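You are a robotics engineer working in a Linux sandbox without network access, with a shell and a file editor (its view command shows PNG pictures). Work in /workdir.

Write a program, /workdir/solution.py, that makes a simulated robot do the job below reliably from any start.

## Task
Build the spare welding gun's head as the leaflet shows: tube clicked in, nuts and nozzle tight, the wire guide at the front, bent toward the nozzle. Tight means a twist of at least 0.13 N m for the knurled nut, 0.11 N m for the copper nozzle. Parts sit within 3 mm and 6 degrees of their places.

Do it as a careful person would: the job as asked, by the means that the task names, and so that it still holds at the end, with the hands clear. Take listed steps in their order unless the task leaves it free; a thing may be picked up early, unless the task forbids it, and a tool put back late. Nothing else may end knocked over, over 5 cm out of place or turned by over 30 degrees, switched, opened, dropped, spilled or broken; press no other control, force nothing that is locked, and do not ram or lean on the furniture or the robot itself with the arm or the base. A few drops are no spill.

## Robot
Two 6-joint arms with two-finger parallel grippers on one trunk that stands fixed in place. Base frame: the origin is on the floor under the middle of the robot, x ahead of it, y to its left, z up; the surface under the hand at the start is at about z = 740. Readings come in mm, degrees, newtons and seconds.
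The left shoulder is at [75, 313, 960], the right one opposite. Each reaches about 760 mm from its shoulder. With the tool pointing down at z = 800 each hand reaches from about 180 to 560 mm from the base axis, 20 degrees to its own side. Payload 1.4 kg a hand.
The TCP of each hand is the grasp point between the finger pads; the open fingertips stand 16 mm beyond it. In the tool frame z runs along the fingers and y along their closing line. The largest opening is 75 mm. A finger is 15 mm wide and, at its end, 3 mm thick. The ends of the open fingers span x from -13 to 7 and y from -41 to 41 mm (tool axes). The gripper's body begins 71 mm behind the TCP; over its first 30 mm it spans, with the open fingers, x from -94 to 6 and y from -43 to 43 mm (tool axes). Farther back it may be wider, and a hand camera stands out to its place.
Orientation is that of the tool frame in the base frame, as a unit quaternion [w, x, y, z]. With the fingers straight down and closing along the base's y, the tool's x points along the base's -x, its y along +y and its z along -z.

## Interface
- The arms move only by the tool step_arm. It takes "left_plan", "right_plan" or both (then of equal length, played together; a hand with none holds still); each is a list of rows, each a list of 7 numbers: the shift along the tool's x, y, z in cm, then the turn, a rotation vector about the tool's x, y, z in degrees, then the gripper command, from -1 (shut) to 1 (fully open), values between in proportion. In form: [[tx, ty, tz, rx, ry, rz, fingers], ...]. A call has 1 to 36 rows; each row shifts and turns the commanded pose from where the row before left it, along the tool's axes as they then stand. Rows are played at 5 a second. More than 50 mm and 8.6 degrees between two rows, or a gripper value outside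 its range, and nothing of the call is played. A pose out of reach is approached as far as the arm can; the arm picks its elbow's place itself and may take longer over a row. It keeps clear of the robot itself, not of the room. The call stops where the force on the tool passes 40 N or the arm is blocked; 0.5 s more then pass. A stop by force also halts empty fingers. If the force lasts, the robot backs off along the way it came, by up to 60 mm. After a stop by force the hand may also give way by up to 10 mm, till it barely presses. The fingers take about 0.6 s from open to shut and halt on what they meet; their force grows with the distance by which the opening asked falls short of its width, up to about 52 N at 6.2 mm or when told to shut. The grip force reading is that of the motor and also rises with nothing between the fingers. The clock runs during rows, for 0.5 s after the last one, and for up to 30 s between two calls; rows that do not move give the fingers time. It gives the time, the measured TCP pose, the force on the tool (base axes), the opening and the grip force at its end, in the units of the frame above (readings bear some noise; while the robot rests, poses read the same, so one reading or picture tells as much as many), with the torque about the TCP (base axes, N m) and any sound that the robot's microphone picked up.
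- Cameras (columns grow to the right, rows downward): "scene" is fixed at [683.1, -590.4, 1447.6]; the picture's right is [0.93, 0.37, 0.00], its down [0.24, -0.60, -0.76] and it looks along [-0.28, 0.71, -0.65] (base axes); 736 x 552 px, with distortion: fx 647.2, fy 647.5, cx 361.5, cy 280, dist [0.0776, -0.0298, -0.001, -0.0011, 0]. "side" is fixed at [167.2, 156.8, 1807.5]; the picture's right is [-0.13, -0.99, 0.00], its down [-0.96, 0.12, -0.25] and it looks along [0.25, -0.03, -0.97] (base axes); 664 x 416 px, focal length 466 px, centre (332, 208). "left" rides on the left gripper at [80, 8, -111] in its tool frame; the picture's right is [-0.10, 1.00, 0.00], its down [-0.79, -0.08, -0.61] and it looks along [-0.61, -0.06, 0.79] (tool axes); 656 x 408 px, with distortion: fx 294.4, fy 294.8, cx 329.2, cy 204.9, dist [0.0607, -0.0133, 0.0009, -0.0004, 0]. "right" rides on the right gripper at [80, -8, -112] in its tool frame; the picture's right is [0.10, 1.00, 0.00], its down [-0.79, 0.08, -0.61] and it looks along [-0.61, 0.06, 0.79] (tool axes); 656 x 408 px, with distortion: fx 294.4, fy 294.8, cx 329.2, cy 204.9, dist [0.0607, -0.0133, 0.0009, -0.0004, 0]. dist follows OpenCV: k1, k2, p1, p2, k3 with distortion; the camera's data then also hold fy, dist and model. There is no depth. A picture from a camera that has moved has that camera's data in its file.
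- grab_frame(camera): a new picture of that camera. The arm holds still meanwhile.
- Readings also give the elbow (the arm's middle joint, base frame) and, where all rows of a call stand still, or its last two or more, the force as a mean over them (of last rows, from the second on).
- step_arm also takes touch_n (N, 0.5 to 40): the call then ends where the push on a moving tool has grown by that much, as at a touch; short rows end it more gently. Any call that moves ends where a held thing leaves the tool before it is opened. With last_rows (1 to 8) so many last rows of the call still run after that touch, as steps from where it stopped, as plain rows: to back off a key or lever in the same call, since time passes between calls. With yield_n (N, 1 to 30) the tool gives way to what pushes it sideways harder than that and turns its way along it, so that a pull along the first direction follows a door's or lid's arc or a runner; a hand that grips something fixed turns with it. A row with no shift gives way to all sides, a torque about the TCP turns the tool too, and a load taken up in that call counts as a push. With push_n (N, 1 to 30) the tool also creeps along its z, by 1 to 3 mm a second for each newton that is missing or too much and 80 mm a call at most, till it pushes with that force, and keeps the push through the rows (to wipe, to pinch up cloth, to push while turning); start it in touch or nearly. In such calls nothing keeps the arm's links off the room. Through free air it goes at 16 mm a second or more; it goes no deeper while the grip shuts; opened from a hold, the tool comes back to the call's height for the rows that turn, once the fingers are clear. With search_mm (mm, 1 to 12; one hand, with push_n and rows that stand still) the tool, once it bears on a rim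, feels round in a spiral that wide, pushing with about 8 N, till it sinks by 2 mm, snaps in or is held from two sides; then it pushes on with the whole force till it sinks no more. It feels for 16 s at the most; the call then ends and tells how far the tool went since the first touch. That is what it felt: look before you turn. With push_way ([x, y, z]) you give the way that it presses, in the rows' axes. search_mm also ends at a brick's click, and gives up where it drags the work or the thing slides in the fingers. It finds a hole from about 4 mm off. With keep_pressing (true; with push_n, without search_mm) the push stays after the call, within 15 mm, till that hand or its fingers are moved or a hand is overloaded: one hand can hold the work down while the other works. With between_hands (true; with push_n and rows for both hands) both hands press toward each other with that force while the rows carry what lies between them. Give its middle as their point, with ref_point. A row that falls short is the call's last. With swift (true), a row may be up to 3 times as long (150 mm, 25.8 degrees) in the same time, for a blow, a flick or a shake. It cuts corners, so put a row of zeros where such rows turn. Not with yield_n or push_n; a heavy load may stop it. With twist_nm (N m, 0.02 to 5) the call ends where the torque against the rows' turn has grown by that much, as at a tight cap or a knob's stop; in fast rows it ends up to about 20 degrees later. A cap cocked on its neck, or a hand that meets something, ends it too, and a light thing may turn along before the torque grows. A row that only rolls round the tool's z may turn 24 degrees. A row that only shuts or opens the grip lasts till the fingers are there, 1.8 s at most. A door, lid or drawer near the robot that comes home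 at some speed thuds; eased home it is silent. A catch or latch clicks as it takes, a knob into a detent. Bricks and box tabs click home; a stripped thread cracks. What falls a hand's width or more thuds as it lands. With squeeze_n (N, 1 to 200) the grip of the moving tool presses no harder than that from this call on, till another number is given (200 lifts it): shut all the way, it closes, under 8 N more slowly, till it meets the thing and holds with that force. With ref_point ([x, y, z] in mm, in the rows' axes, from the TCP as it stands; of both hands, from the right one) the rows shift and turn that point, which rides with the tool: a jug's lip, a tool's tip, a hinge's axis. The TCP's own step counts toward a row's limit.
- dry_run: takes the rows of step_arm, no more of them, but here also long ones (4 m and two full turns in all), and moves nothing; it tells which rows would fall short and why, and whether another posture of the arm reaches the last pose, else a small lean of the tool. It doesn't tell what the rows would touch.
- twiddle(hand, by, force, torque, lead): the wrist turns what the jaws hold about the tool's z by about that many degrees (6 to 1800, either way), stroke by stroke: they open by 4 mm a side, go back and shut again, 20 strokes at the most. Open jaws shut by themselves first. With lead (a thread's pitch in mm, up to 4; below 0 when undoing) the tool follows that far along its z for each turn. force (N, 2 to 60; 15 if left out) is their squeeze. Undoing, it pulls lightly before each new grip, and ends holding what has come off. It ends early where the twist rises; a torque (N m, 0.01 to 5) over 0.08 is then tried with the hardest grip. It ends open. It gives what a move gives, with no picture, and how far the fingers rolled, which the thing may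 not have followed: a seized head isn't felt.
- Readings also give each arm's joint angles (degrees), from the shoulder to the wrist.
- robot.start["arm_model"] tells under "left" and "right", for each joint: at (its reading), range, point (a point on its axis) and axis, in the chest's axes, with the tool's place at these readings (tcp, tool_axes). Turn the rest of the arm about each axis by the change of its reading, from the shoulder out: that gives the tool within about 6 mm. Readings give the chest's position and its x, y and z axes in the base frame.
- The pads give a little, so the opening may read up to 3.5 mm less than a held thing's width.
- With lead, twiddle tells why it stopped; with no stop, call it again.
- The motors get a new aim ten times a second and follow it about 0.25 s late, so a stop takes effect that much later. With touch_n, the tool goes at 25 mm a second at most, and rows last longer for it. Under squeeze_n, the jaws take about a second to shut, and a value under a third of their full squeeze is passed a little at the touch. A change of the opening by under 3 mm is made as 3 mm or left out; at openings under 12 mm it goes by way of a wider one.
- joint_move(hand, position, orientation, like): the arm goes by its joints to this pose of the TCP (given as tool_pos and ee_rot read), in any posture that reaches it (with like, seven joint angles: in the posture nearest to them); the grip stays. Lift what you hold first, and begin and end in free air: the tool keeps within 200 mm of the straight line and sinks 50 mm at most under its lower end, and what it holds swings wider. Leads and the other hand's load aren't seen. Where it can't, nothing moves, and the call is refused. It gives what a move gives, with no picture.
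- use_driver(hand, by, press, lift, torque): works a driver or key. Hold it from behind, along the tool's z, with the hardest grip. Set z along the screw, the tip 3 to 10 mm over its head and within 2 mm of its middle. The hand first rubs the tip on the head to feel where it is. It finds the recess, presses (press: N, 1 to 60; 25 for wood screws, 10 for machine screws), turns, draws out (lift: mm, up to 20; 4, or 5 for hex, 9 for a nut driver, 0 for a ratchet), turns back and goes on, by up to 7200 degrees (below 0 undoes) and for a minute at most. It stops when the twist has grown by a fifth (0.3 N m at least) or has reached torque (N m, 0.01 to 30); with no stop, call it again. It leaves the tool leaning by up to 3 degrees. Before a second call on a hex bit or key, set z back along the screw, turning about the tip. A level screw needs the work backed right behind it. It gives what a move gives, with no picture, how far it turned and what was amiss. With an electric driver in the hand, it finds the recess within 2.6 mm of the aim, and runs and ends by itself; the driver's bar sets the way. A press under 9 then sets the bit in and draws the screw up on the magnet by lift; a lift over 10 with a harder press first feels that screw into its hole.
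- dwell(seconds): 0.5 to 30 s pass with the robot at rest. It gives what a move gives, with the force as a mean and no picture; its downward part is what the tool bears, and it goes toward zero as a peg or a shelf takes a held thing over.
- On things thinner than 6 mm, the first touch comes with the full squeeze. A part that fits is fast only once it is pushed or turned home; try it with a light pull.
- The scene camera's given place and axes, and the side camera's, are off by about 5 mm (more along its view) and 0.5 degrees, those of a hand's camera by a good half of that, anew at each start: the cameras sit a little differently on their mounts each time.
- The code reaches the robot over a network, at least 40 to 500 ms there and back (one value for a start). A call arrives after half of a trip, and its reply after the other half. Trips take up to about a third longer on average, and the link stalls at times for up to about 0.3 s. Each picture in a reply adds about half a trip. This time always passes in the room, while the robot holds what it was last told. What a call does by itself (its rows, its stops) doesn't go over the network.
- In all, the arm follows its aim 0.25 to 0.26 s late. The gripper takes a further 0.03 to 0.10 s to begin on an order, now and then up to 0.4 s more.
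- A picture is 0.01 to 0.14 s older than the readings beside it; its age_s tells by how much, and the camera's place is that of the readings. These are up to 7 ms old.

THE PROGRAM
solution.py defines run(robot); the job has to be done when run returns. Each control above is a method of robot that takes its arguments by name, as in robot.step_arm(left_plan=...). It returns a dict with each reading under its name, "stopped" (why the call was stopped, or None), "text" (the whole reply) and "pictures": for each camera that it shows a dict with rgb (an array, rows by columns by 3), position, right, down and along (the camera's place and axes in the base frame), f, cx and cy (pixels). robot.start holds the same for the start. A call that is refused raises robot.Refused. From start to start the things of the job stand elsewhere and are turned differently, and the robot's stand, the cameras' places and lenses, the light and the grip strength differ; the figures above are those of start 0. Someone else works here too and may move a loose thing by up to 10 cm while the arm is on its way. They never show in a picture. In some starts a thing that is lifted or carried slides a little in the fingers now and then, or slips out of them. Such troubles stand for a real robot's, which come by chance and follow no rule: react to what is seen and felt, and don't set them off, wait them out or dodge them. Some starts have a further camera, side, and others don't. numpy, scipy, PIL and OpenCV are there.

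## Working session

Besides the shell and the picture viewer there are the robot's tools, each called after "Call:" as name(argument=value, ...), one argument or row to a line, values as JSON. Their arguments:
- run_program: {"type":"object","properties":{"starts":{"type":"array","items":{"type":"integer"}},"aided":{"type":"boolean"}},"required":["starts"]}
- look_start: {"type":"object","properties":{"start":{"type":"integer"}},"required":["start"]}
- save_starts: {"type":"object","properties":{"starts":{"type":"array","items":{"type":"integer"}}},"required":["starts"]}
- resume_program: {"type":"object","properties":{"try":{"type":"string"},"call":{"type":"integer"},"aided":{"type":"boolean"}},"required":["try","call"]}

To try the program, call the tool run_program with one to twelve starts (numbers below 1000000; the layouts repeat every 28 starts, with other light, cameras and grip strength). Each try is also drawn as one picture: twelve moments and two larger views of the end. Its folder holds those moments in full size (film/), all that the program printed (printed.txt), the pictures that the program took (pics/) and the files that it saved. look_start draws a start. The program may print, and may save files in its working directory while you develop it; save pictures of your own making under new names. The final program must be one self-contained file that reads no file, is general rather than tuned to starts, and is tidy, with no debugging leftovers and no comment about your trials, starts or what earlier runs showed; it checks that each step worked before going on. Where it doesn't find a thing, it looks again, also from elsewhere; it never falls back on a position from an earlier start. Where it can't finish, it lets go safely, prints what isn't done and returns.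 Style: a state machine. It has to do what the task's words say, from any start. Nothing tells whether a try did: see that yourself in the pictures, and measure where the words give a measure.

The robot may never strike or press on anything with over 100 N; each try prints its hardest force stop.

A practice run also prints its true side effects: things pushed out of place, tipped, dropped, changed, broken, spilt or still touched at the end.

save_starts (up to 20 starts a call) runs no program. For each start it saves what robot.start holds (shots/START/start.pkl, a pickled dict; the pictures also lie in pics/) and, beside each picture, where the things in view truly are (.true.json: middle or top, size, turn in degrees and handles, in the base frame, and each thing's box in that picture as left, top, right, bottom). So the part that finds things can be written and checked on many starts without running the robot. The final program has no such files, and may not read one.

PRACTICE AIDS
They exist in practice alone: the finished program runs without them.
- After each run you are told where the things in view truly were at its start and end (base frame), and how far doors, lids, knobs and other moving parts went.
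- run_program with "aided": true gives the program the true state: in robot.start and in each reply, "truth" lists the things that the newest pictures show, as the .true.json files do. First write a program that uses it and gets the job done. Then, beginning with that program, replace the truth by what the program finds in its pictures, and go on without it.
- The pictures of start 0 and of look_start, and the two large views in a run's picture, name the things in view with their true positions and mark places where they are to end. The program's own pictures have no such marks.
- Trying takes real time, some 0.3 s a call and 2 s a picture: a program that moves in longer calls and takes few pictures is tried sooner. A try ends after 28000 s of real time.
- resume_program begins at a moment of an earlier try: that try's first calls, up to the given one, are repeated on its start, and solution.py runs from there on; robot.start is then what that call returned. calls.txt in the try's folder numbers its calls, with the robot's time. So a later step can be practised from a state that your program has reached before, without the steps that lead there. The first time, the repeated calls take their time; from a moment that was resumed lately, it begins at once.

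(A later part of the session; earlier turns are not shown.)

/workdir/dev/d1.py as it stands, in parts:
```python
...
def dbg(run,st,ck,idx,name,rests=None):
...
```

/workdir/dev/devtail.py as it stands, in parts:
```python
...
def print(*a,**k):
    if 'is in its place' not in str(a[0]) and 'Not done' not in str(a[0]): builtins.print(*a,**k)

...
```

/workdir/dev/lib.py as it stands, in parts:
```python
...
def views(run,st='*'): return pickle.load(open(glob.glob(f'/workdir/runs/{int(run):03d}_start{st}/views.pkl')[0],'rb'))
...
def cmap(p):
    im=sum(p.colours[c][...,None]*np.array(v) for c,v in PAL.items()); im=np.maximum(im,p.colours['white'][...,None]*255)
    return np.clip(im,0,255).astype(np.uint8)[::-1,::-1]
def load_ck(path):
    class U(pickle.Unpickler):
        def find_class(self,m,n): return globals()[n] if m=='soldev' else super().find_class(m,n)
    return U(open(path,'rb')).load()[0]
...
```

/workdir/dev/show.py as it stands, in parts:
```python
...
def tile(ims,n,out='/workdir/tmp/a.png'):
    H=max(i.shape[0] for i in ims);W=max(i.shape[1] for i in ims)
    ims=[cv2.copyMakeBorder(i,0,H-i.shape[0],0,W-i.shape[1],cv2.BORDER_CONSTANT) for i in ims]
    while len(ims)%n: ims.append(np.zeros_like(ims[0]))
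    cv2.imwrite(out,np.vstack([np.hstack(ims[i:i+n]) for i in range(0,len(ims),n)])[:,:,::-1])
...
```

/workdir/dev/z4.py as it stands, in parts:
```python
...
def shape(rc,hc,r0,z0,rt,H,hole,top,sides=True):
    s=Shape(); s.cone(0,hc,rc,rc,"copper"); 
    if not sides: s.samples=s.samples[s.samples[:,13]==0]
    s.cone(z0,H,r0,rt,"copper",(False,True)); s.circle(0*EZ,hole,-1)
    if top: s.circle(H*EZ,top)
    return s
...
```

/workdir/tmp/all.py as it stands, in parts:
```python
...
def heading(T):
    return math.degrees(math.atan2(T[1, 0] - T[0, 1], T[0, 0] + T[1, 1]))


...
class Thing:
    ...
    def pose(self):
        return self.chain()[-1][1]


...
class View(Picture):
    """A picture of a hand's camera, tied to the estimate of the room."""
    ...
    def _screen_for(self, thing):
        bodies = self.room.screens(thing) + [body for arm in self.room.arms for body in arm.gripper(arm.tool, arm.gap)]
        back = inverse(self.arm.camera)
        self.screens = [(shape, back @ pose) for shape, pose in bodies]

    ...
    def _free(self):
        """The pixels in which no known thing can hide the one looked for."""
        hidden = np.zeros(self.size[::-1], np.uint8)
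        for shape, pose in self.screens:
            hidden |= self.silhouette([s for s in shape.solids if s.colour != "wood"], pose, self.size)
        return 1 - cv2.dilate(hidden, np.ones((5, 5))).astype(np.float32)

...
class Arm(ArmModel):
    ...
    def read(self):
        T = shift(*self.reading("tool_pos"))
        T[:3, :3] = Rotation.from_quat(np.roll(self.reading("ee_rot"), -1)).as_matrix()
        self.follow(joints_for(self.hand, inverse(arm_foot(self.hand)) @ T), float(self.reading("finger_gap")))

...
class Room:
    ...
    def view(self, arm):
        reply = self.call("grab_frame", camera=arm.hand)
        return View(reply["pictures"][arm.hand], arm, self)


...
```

View /workdir/tmp/a.png

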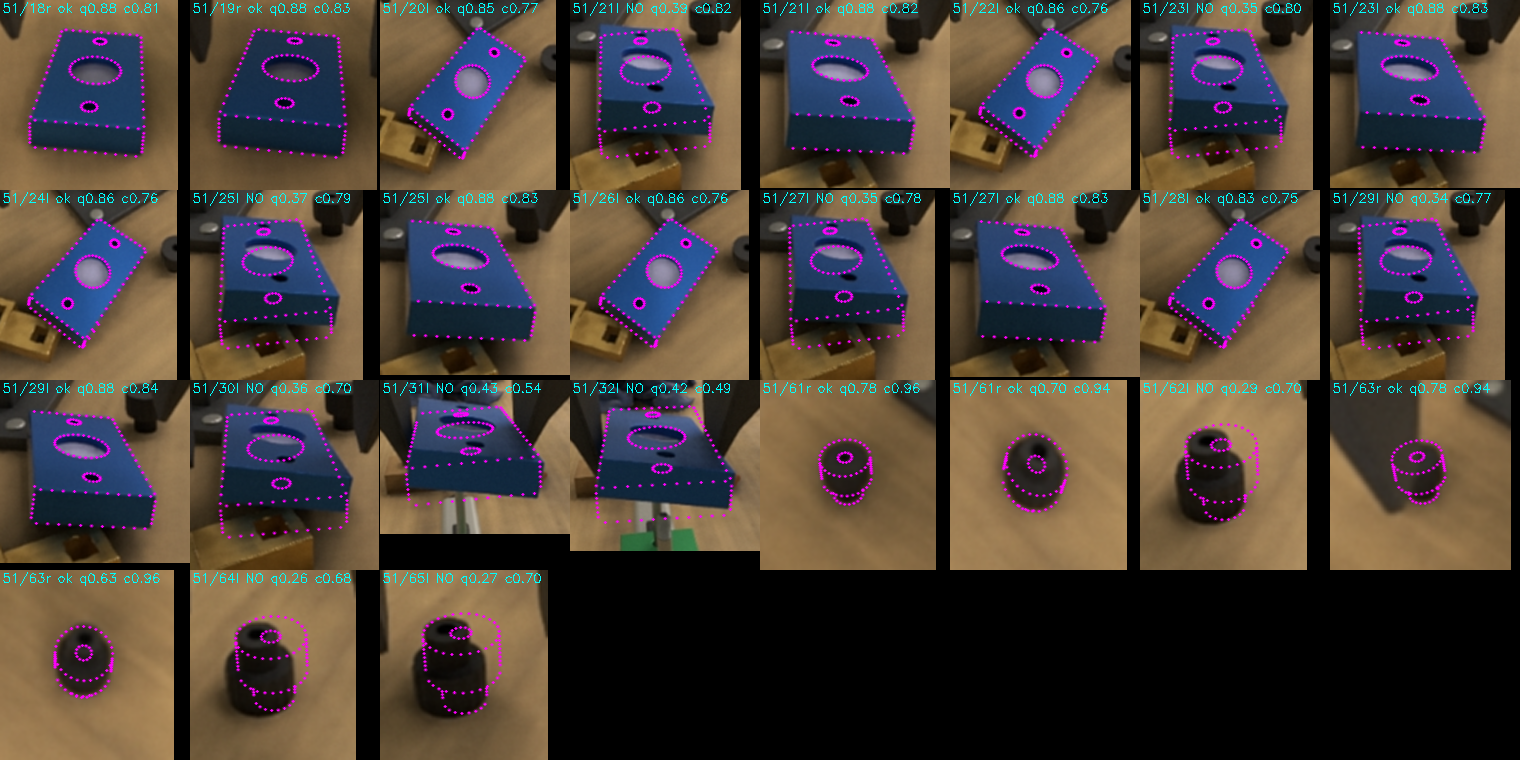

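```bash
cd /workdir/dev; sed -n '/^def leaflet_shape/,/^def /p;/^def nut_shape/,/^def /p;/^def wire_guide_shape/,/^def /p;/^def finger_shape/,/^def /p;/^def block_shape/,/^def /p' ../src/b_shapes.py; sed -n '/    def clearance/,/^    def /p;/    def distance/,/^    def /p' ../src/b_shapes.py;  python - <<'E'
import sys; sys.argv=['x']; __name__='x'
exec(open('d1.py').read())
job=load_ck('/workdir/runs/048_start54/ck_7.pkl'); print(job.lookout.leaflet.known,job.lookout.leaflet.pose[:3,3],heading(job.lookout.leaflet.pose))
ims=dbg(48,54,7,[69],'scale tube')
V=views(48,54); room=job.room; v=V[69]; room.readings.update(v['readings']); [a.read() for a in room.arms]; arm=room.arms[1]; view=View(v['data'],arm,room); view._screen_for(job.part)
im=(view.rgb*(0.5+0.5*view._free()[...,None])).astype(np.uint8)[::-1,::-1]
tile([np.ascontiguousarray(im),np.ascontiguousarray(cmap(view))],2); a=cv2.imread('/workdir/tmp/a.png'); tile(ims,9); b=cv2.imread('/workdir/tmp/a.png'); w=max(a.shape[1],b.shape[1]); cv2.imwrite('/workdir/tmp/a.png',np.vstack([np.pad(x,((0,0),(0,w-x.shape[1]),(0,0))) for x in(a,b)]))
E
```

```text
def nut_shape():
    s = Shape()
    s.cone(0, 9.5, 6, 6, "dark", (True, False))
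    s.cone(9.5, 20.9, 9.9, 9.9, "dark")
    s.circle(20.9 * EZ, 2.7)
    s.circle(0 * EZ, 2.7, -1)
    return s


def tube_shape():
def wire_guide_shape():
    s = Shape()
    s.box((-3.9, -3.9, 0.8), (3.9, 3.9, 18.2), "brass", 0.3, [(2, 1)])
    s.box((-6.45, -6.45, 18), (6.45, 6.45, 43.8), "brass", 0.8)
    s.cone(43.8, 69, 2.8, 2.8, "copper", (False, False))
    s.cone(0, 40, 2.8, 2.8, "copper", (False, True), shift(z=69) @ turn(0, -32))
    return s


def block_shape():
def block_shape():
    s = Shape()
    s.box((-21.9, -60, 0), (21.9, 60, BLOCK_TOP - 0.2), "wood")
    return s


def stand_shape():
def leaflet_shape():
    """The sheet, with the origin at the middle of its lower edge."""
    s = Shape()
    s.block((-LEAFLET_WIDTH / 2, 0, 0), (LEAFLET_WIDTH / 2, 3, 297), "white", turn(0, -27))
    return s


def platform_shape():
def finger_shape(side):
    """One finger in the tool's frame, its pad in the plane y = 0."""
    s = Shape()
    cuts = [[(x, y, z) for x in (back, FINGER_FRONT) for y in (0, side * thick)] for z, back, thick in FINGER_CUTS]
    s.solids = [Solid(a + b, "dark") for a, b in zip(cuts, cuts[1:])]
    return s


def open_jaws_shape():
    def distance(self, points):
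        return (points @ self.planes[:, :3].T + self.planes[:, 3]).max(-1)

    def cuts(self, points, eye, grow, start):
    def distance(self, points):
        return np.min([solid.distance(points) for solid in self.solids], 0)

    def height(self, poses):
    def clearance(self, poses, points, most):
        """For each pose of the shape, its distance from the nearest point, up to most."""
        corners, gaps = self.corners, np.full(len(poses), float(most))
        for first in range(0, len(poses), 40):
            some = poses[first:first + 40]
            near = points[within(points, apply(some, corners).reshape(-1, 3), most)]
            local = apply(inverse(some), near)
            which, close = np.nonzero(within(local, corners, most))
            np.minimum.at(gaps, first + which, self.distance(local[which, close]))
        return gaps

    @property
    def corners(self):
True [-53.14 231.5    0.  ] -2.0
69 lean 90 cover 0.85 q 0.71 c 0.58 n 103 merit 0.34 [180.28 111.22]
69 lean 90 cover 0.84 q 0.67 c 0.86 n 105 merit 0.49 [109.27 104.16]
69 lean 90 cover 0.76 q 0.69 c 1.00 n 53 merit 0.52 [155.53 326.37]
69 lean 90 cover 0.75 q 0.76 c 0.54 n 88 merit 0.31 [110.78  96.85]
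69 lean 90 cover 0.74 q 0.63 c 0.99 n 58 merit 0.46 [154.88 393.34]
69 lean 90 cover 0.60 q 0.69 c 1.00 n 52 merit 0.41 [148.12 327.19]
69 lean 0 cover 0.54 q 0.83 c 0.99 n 36 merit 0.44 [158.9  284.69]
```

View /workdir/tmp/a.png

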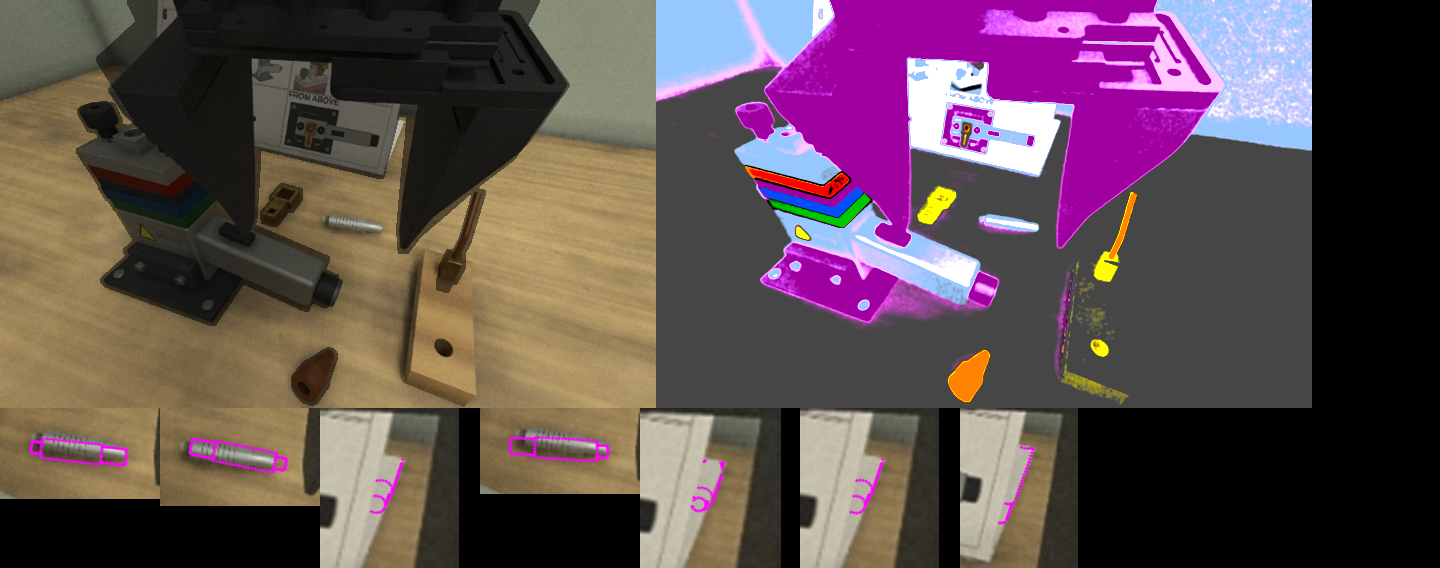

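```bash
cd /workdir; wc -l src/*.py; cat src/a_geometry.py src/b_shapes.py
```

```text
  162 src/a_geometry.py
  333 src/b_shapes.py
  165 src/c_vision.py
  312 src/d_world.py
  272 src/e_motion.py
  221 src/f_parts.py
  191 src/g_looking.py
  267 src/h_hands.py
  206 src/i_job.py
 2129 total
"""Builds the welding gun's head as its leaflet shows.

Everything is planned in the gun's frame: origin on the table under the head, x toward the grip,
y toward the back, z up (mm, degrees). The hand cameras are matched to edge models of the gun and
of the parts; each match also refines a model of the arms' errors. A state machine (class Job)
takes the parts one by one through finding, picking, fitting, fastening and checking.
"""
import contextlib
import math

import cv2
import numpy as np
from scipy.spatial import ConvexHull, cKDTree
from scipy.spatial.transform import Rotation

# ---------------------------------------------------------------------------------------------
# Poses and arm kinematics
# ---------------------------------------------------------------------------------------------

RAD = math.pi / 180
EX, EY, EZ = np.eye(3)
HANDS = ("left", "right")
SIDE = {"left": 1, "right": -1}
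JOINT_RANGE = np.array([[-148, 173], [-88, 118], [14, 175], [-88, 88], [20, 160], [-118, 118]], float)
SHOULDER = np.array([60.0, 300.0, 960.0])
UPPER_ARM, FOREARM, WRIST_LINK = 264.0, np.array([-60.0, 0.0, 245.0]), 74.0
WRIST_TO_TCP = np.array([44.0, 0.0, 166.3])
FULL_GAP = 75.0


def shift(x=0.0, y=0.0, z=0.0):
    """Translation; arrays give an array of poses."""
    T = np.zeros(np.broadcast(x, y, z).shape + (4, 4)) + np.eye(4)
    T[..., 0, 3], T[..., 1, 3], T[..., 2, 3] = x, y, z
    return T


def turn(axis, degrees):
    """Rotation about axis 0, 1 or 2; an array of angles gives an array of poses."""
    a = np.asarray(degrees, float) * RAD
    i, j = (axis + 1) % 3, (axis + 2) % 3
    T = np.zeros(a.shape + (4, 4))
    T[..., 3, 3] = T[..., axis, axis] = 1
    T[..., i, i] = T[..., j, j] = np.cos(a)
    T[..., j, i] = np.sin(a)
    T[..., i, j] = -T[..., j, i]
    return T


def inverse(T):
    out = np.zeros(T.shape)
    Rt = np.swapaxes(T[..., :3, :3], -1, -2)
    out[..., :3, :3] = Rt
    out[..., :3, 3] = -(Rt @ T[..., :3, 3:])[..., 0]
    out[..., 3, 3] = 1
    return out


def apply(T, points):
    points = np.asarray(points)
    if points.ndim == 1:
        return T[..., :3, :3] @ points + T[..., :3, 3]
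    return points @ np.swapaxes(T[..., :3, :3], -1, -2) + T[..., None, :3, 3]


def twist(v):
    """Pose from a shift (mm) and a rotation vector (degrees)."""
    T = shift(*v[:3])
    T[:3, :3] = Rotation.from_rotvec(np.asarray(v[3:]) * RAD).as_matrix()
    return T


def untwist(T):
    return np.r_[T[:3, 3], Rotation.from_matrix(T[:3, :3]).as_rotvec() / RAD]


def adjoint(T):
    """Carries a small twist from the frame T into its parent's."""
    A = np.zeros((6, 6))
    A[:3, :3] = A[3:, 3:] = T[:3, :3]
    A[:3, 3:] = np.cross(T[:3, 3], T[:3, :3].T).T * RAD
    return A


def blend(A, B, share):
    return A @ twist(untwist(inverse(A) @ B) * share)


def norm(v):
    return np.linalg.norm(v, axis=-1)


def within(points, corners, margin):
    """Which points lie in the box around the corners."""
    return ((points > corners.min(0) - margin) & (points < corners.max(0) + margin)).all(-1)


def lean(T):
    """Angle between a pose's z axis and the vertical."""
    return np.arccos(np.clip(T[..., 2, 2], -1, 1)) / RAD


def azimuth_of(v):
    return math.degrees(math.atan2(v[1], v[0]))


def heading(T):
    return math.degrees(math.atan2(T[1, 0] - T[0, 1], T[0, 0] + T[1, 1]))


def tool_axes(azimuth, tilt):
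    """Fingers pointing down and, by tilt, toward azimuth; the camera trails behind them."""
    return turn(2, azimuth) @ turn(1, 180 - np.asarray(tilt, float))


def arm_foot(hand):
    return shift(*(SHOULDER * [1, SIDE[hand], 1]))


def camera_mount(hand):
    right, along = np.array([-0.097 * SIDE[hand], 0.9953, 0]), np.array([-0.6085, -0.0593 * SIDE[hand], 0.7913])
    T = shift(80, 7.8 * SIDE[hand], -111.4)
    T[:3, :3] = Rotation.from_matrix(np.c_[right, np.cross(along, right), along]).as_matrix()
    return T


def links(hand, q, flaws=(np.eye(4),) * 7):
    """Poses after each of the six joints, and of the TCP, in the arm's own frame."""
    s = SIDE[hand]
    steps = (turn(2, -s * q[..., 0]), shift(x=20) @ turn(1, q[..., 1]), shift(z=UPPER_ARM) @ turn(1, q[..., 2]),
             shift(*FOREARM) @ turn(1, q[..., 3]), shift(z=WRIST_LINK) @ turn(0, s * (90 - q[..., 4])),
             turn(2, -s * q[..., 5]), shift(*WRIST_TO_TCP))
    poses = [np.eye(4)]
    for step, flaw in zip(steps, flaws):
        poses.append(poses[-1] @ step @ flaw)
    return poses[1:]


def joints_for(hand, T):
    """Joint angles for TCP poses in the arm's own frame; out of reach the elbow comes out straight."""
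    s = SIDE[hand]
    W = apply(T, -WRIST_TO_TCP)
    swing = np.arctan2(W[..., 1], W[..., 0]) / RAD
    R = turn(2, -swing) @ T
    yaw = np.arccos(np.clip(-s * R[..., 1, 2], -1, 1)) / RAD
    pitch = np.arctan2(R[..., 0, 2], R[..., 2, 2]) / RAD % 360
    U = inverse(turn(1, pitch) @ turn(0, -s * (yaw - 90))) @ R
    roll = -s * np.arctan2(U[..., 1, 0], U[..., 0, 0]) / RAD
    out = np.hypot(W[..., 0], W[..., 1]) - 20 - WRIST_LINK * np.sin(pitch * RAD)
    up = W[..., 2] - WRIST_LINK * np.cos(pitch * RAD)
    a, b = UPPER_ARM, norm(FOREARM)
    bend = np.arccos(np.clip((out ** 2 + up ** 2 - a * a - b * b) / (2 * a * b), -1, 1))
    shoulder = (np.arctan2(out, up) - np.arctan2(b * np.sin(bend), a + b * np.cos(bend))) / RAD
    elbow = (bend - math.atan2(FOREARM[0], FOREARM[2])) / RAD
    return np.stack([-s * swing, shoulder, elbow, pitch - shoulder - elbow, yaw, roll], -1)


def joint_room(q):
    """Degrees left to the nearest joint limit; the elbow's count for less, as it straightens quickly."""
    room = np.minimum(q - JOINT_RANGE[:, 0], JOINT_RANGE[:, 1] - q)
    return (room * [1, 1, 0.5, 1, 1, 1] - [0, 0, 8, 0, 0, 0]).min(-1)


# ---------------------------------------------------------------------------------------------
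# Shapes: convex solids (for hiding, colour and clearance) and the edges that pictures show
# ---------------------------------------------------------------------------------------------

class Solid:
    def __init__(self, corners, colour):
        hull = ConvexHull(corners)
        self.corners, self.colour = np.asarray(corners, float), colour
        self.faces = self.corners[hull.simplices]
        self.normals = hull.equations[:, :3]
        self.planes = hull.equations[np.unique(hull.equations.round(3), axis=0, return_index=True)[1]]
        self.centre = (self.corners.min(0) + self.corners.max(0)) / 2
        self.radius = norm(self.corners - self.centre).max()

    def distance(self, points):
        return (points @ self.planes[:, :3].T + self.planes[:, 3]).max(-1)

    def cuts(self, points, eye, grow, start):
        """Whether the solid lies on the way from each point to the eye, from start (mm) on."""
        way = eye - points
        way /= norm(way)[:, None]
        hit = norm(np.cross(self.centre - points, way)) < self.radius + max(grow, 0)
        near = np.flatnonzero(hit)
        height = points[near] @ self.planes[:, :3].T + self.planes[:, 3] - grow
        rate = way[near] @ self.planes[:, :3].T + 1e-9
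        at = -height / rate
        enter = np.maximum(np.where(rate < 0, at, -np.inf).max(1), start)
        leave = np.minimum(np.where(rate > 0, at, np.inf).min(1), norm(eye - points[near]))
        hit[near] = enter < leave
        return hit


class Shape:
    """An edge sample holds: point, tangent, the normals of its two faces, rounding, kind.
    Kind 0 is a fixed edge; kinds -1 and 1 are the two outlines of a cone, which follow the eye."""

    def __init__(self):
        self.solids = []
        self.samples = np.zeros((0, 14))
        self._skin = None

    def _add(self, points, tangent, n1, n2, rounding=0.0, kind=0):
        rows = np.zeros((len(points), 14))
        rows[:, :3], rows[:, 3:6], rows[:, 6:9], rows[:, 9:12] = points, tangent, n1, n2
        rows[:, 12], rows[:, 13] = rounding, kind
        self.samples = np.vstack([self.samples, rows])

    def line(self, a, b, n1, n2=None, rounding=0.0):
        a, b = np.array(a, float), np.array(b, float)
        length = norm(b - a)
        end = min(1.5 / length, 0.3)
        share = np.linspace(end, 1 - end, max(2, round(1.8 * math.sqrt(length))))
        self._add(a + share[:, None] * (b - a), (b - a) / length, n1, n1 if n2 is None else n2, rounding)

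    def outline(self, corners, normal):
        for i, corner in enumerate(corners):
            self.line(corner, corners[i - 1], normal)

    def square(self, centre, half):
        self.outline([np.array(centre) + [a * half, b * half, 0] for a, b in ((1, 1), (-1, 1), (-1, -1), (1, -1))], EZ)

    def circle(self, centre, radius, up=1, slope=None, at=np.eye(4)):
        a = np.linspace(0, 2 * math.pi, round(8 + 2 * radius), endpoint=False)
        out = np.c_[np.cos(a), np.sin(a), 0 * a]
        R = at[:3, :3]
        side = up * EZ if slope is None else (out + slope * EZ) / math.hypot(1, slope)
        self._add(apply(at, centre + radius * out), np.cross(EZ, out) @ R.T, up * R[:, 2], side @ R.T)

    def block(self, low, high, colour, at=np.eye(4)):
        corners = [[x, y, z] for x in (low[0], high[0]) for y in (low[1], high[1]) for z in (low[2], high[2])]
        self.solids.append(Solid(apply(at, corners), colour))

    def box_edges(self, low, high, rounding=0.0, skip=(), at=np.eye(4)):
        ends = {-1: np.array(low, float) + rounding, 1: np.array(high, float) - rounding}
        for k in range(3):
            i, j = (k + 1) % 3, (k + 2) % 3
            for a, b in ((1, 1), (-1, 1), (-1, -1), (1, -1)):
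                if (i, a) in skip or (j, b) in skip:
                    continue
                start = ends[-1].copy()
                start[i], start[j] = ends[a][i], ends[b][j]
                stop = start.copy()
                stop[k] = ends[1][k]
                self.line(apply(at, start), apply(at, stop), a * at[:3, i], b * at[:3, j], rounding)

    def box(self, low, high, colour, rounding=0.0, skip=(), at=np.eye(4)):
        self.block(np.array(low) + 0.3 * rounding, np.array(high) - 0.3 * rounding, colour, at)
        self.box_edges(low, high, rounding, skip, at)

    def rod(self, z0, z1, r0, r1, colour, at=np.eye(4)):
        a = np.linspace(0, 2 * math.pi, 16, endpoint=False)
        rings = [np.c_[r * np.cos(a), r * np.sin(a), z + 0 * a] for z, r in ((z0, r0), (z1, r1))]
        self.solids.append(Solid(apply(at, np.vstack(rings)), colour))

    def cone(self, z0, z1, r0, r1, colour, rims=(True, True), at=np.eye(4)):
        self.rod(z0, z1, r0, r1, colour, at)
        slope = (r0 - r1) / (z1 - z0)
        for shown, z, r, up in zip(rims, (z0, z1), (r0, r1), (-1, 1)):
            if shown:
                self.circle(z * EZ, r, up, slope, at)
        share = np.linspace(0, 1, round(2 + 2.5 * math.sqrt(z1 - z0)))[1:-1]
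        for kind in (-1, 1):
            self._add(apply(at, np.outer(z0 + share * (z1 - z0), EZ)), at[:3, 2], slope * EX, 0,
                      r0 + share * (r1 - r0), kind)

    def edges(self, eye):
        """Points and tangents of the edges that face the eye."""
        P, T, n1, n2 = (self.samples[:, i:i + 3] for i in (0, 3, 6, 9))
        r, kind = self.samples[:, 12], self.samples[:, 13]
        sight = eye - P
        along = (sight * T).sum(1)
        across = sight - along[:, None] * T
        far = norm(across) + 1e-9
        across /= far[:, None]
        aside = np.cross(T, across)
        sight /= norm(sight)[:, None]
        f1, f2 = (n1 * sight).sum(1), (n2 * sight).sum(1)
        outer = (f1 > 0) != (f2 > 0)
        seen = (np.maximum(f1, f2) > 0.1) & (outer | ((r < 1.01) & (np.minimum(f1, f2) > 0.08)))
        out = np.where(outer[:, None], aside * np.sign((aside * (n1 + n2)).sum(1))[:, None], (n1 + n2) * 0.707)
        cone = kind != 0
        cos = np.clip((r - n1[:, 0] * along) / far, -1, 1)
        seen[cone] = np.abs(cos[cone]) < 0.9
        out[cone] = (across * cos[:, None] + aside * (kind * np.sqrt(1 - cos ** 2))[:, None])[cone]
        tangent = T - np.where(cone, n1[:, 0], 0)[:, None] * out
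        return (P + r[:, None] * out)[seen], tangent[seen]

    def hides(self, points, eye, grow=-0.2, start=0.4):
        hidden = np.zeros(len(points), bool)
        for solid in self.solids:
            hidden |= solid.cuts(points, eye, grow, start)
        return hidden

    def distance(self, points):
        return np.min([solid.distance(points) for solid in self.solids], 0)

    def height(self, poses):
        return (poses[..., 2, :3] @ self.corners.T).min(-1) + poses[..., 2, 3]

    def clearance(self, poses, points, most):
        """For each pose of the shape, its distance from the nearest point, up to most."""
        corners, gaps = self.corners, np.full(len(poses), float(most))
        for first in range(0, len(poses), 40):
            some = poses[first:first + 40]
            near = points[within(points, apply(some, corners).reshape(-1, 3), most)]
            local = apply(inverse(some), near)
            which, close = np.nonzero(within(local, corners, most))
            np.minimum.at(gaps, first + which, self.distance(local[which, close]))
        return gaps

    @property
    def corners(self):
        return np.vstack([solid.corners for solid in self.solids])

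    @property
    def skin(self):
        """Points strewn evenly over the surface, with their normals and colours."""
        if self._skin is None:
            rng = np.random.default_rng(0)
            faces = np.vstack([s.faces for s in self.solids])
            normals = np.vstack([s.normals for s in self.solids])
            colours = np.array([s.colour for s in self.solids for _ in s.faces])
            area = norm(np.cross(faces[:, 1] - faces[:, 0], faces[:, 2] - faces[:, 0]))
            pick = rng.choice(len(faces), 500, p=area / area.sum())
            points = (faces[pick] * rng.dirichlet([1, 1, 1], len(pick))[:, :, None]).sum(1)
            bare = self.distance(points + 0.2 * normals[pick]) > 0
            self._skin = points[bare], normals[pick][bare], colours[pick][bare]
        return self._skin


SEAT, STUD_X, STUD_TOP = 82.0, 26.0, 148.0
SOCKET_Y, LEAFLET_WIDTH = -36.0, 420.0
BLOCK_TOP, TUBE_IN_BLOCK, WIRE_IN_BLOCK = 26.0, (0, -35, 8), (0, 35, 8)
FOOT, FAR_END = (2, -1), (1, 1)


def gun_shape():
    s = Shape()
    s.box((-60, -50, 0), (60, 50, 7.7), "dark")
    for a in (-1, 1):
        for b in (-1, 1):
            s.circle(np.array([50 * a, 40 * b, 9.3]), 4.5)
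        s.block((-34, 20 * a, 8), (34, 32 * a, 41.5), "dark")
        s.line((-32, 20 * a, 41.5), (32, 20 * a, 41.5), EZ)
        s.cone(SEAT, STUD_TOP - 2.5, 2.45, 2.45, "grey", (False, False), shift(x=a * STUD_X))
        s.rod(STUD_TOP - 2.5, STUD_TOP, 2.45, 1.3, "grey", shift(x=a * STUD_X))
    s.box((-36, -20, 8), (36, 20, SEAT), "grey", 3.3, [FOOT])
    s.circle((SEAT + 0.2) * EZ, 11.0)
    s.outline([(-21.3, -20.1, 53.9), (-6.7, -20.1, 53.9), (-14, -20.1, 69)], -EY)
    grip = shift(36, 0, 70.5) @ turn(1, 11.3)
    s.block((-3, -15.5, -38), (109, 15.5, 1), "grey", grip)
    s.box((16, -5.85, -3), (45.8, 5.85, 7.2), "dark", 1.5, [FOOT], grip)
    s.rod(109, 123, 13, 13, "dark", grip @ shift(z=-19.4) @ turn(1, 90))
    return s


def plate_shape(colour, height, boss=False):
    s = Shape()
    s.box((-36, -20, 0), (36, 20, height), colour, 0.5)
    for z, up in ((height, 1), (0, -1)):
        for a in (-1, 1):
            s.circle(np.array([a * STUD_X, 0, z]), 2.95, up)
        if not boss:
            s.circle(z * EZ, 10.9, up)
    if boss:
        s.box((-9.5, -9.5, height - 0.5), (9.5, 9.5, 24), colour, 0.5, [FOOT])
        s.circle(24 * EZ, 6.25)
    return s


def nut_shape():
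    s = Shape()
    s.cone(0, 9.5, 6, 6, "dark", (True, False))
    s.cone(9.5, 20.9, 9.9, 9.9, "dark")
    s.circle(20.9 * EZ, 2.7)
    s.circle(0 * EZ, 2.7, -1)
    return s


def tube_shape():
    s = Shape()
    s.cone(0, 18, 6, 6, "grey", (True, False))
    s.cone(18, 63, 7.5, 7.5, "grey")
    s.cone(63, 71, 4.45, 4.45, "grey", (False, True))
    return s


def guide_arm_shape():
    s = Shape()
    for quarter in range(4):
        s.block((10.2, -13.75, 0), (13.75, 13.75, 11.8), "brass", turn(2, 90 * quarter))
    s.box_edges((-13.75, -13.75, 0), (13.75, 13.75, 11.8), 0.5)
    s.box((-8.85, -45.1, 0), (8.85, -13.7, 11.8), "brass", 0.5, [FAR_END])
    s.square((0, 0, 11.8), 10.2)
    s.square((0, SOCKET_Y, 11.8), 4.5)
    return s


def nozzle_shape():
    s = Shape()
    s.cone(0, 14, 10.9, 10.9, "copper")
    s.cone(14, 36, 10, 4, "copper", (False, True))
    s.circle(0 * EZ, 5.3, -1)
    return s


def wire_guide_shape():
    s = Shape()
    s.box((-3.9, -3.9, 0.8), (3.9, 3.9, 18.2), "brass", 0.3, [(2, 1)])
    s.box((-6.45, -6.45, 18), (6.45, 6.45, 43.8), "brass", 0.8)
    s.cone(43.8, 69, 2.8, 2.8, "copper", (False, False))
    s.cone(0, 40, 2.8, 2.8, "copper", (False, True), shift(z=69) @ turn(0, -32))
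    return s


def block_shape():
    s = Shape()
    s.box((-21.9, -60, 0), (21.9, 60, BLOCK_TOP - 0.2), "wood")
    return s


def stand_shape():
    """The tube and the wire guide as far as they stand out of their block."""
    s = Shape()
    for part, offset in ((tube_shape(), TUBE_IN_BLOCK), (wire_guide_shape(), WIRE_IN_BLOCK)):
        s.solids += [Solid(solid.corners + offset, solid.colour) for solid in part.solids[1:]]
        samples = part.samples + np.pad(offset, (0, 11))
        s.samples = np.vstack([s.samples, samples[samples[:, 2] >= BLOCK_TOP]])
    return s


def leaflet_shape():
    """The sheet, with the origin at the middle of its lower edge."""
    s = Shape()
    s.block((-LEAFLET_WIDTH / 2, 0, 0), (LEAFLET_WIDTH / 2, 3, 297), "white", turn(0, -27))
    return s


def platform_shape():
    """The shelf on which the arms stand, in the robot's base frame."""
    s = Shape()
    s.block((-100, -432, 826), (165, 432, 868), "dark")
    return s


FINGER_FRONT, FINGER_TIP = 6.5, 16.0
FINGER_CUTS = ((FINGER_TIP, -6, 2.8), (0, -25, 5), (-14, -39, 9.5), (-35, -70, 16), (-47, -95, 21), (-71, -95, 21))


def finger_shape(side):
    """One finger in the tool's frame, its pad in the plane y = 0."""
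    s = Shape()
    cuts = [[(x, y, z) for x in (back, FINGER_FRONT) for y in (0, side * thick)] for z, back, thick in FINGER_CUTS]
    s.solids = [Solid(a + b, "dark") for a, b in zip(cuts, cuts[1:])]
    return s


def open_jaws_shape():
    """The outline of the open fingers as their own camera sees it."""
    s = Shape()
    for side in (-1, 1):
        for path in ([(6.5, 2.15, 14.5), (6.5, 6.95, -13), (6.5, 18.35, -40)], [(-8.4, 0, 14), (-42.9, 2.6, -17)]):
            path = [(x, side * (FULL_GAP / 2 + y), z) for x, y, z in path]
            for a, b in zip(path, path[1:]):
                s.line(a, b, EX)
    return s


def palm_shape():
    s = Shape()
    s.block((-94, -43, -92), (6, 43, -60), "dark")
    s.block((-96, -30, -200), (-14, 30, -92), "dark")
    return s


def camera_shape():
    s = Shape()
    s.block((-14, -12, -129), (85, 12, -115), "dark")
    s.block((-12, -21, -24), (12, 21, 1), "dark", shift(80, 0, -111.4) @ turn(1, -37.5))
    return s


def wrist_shape():
    s = Shape()
    s.block((-102, -32, 40), (32, 32, 108), "dark")
    return s


def forearm_shape():
    s = Shape()
    s.block((-95, -40, 60), (-25, 40, 280), "white")
    return s
```

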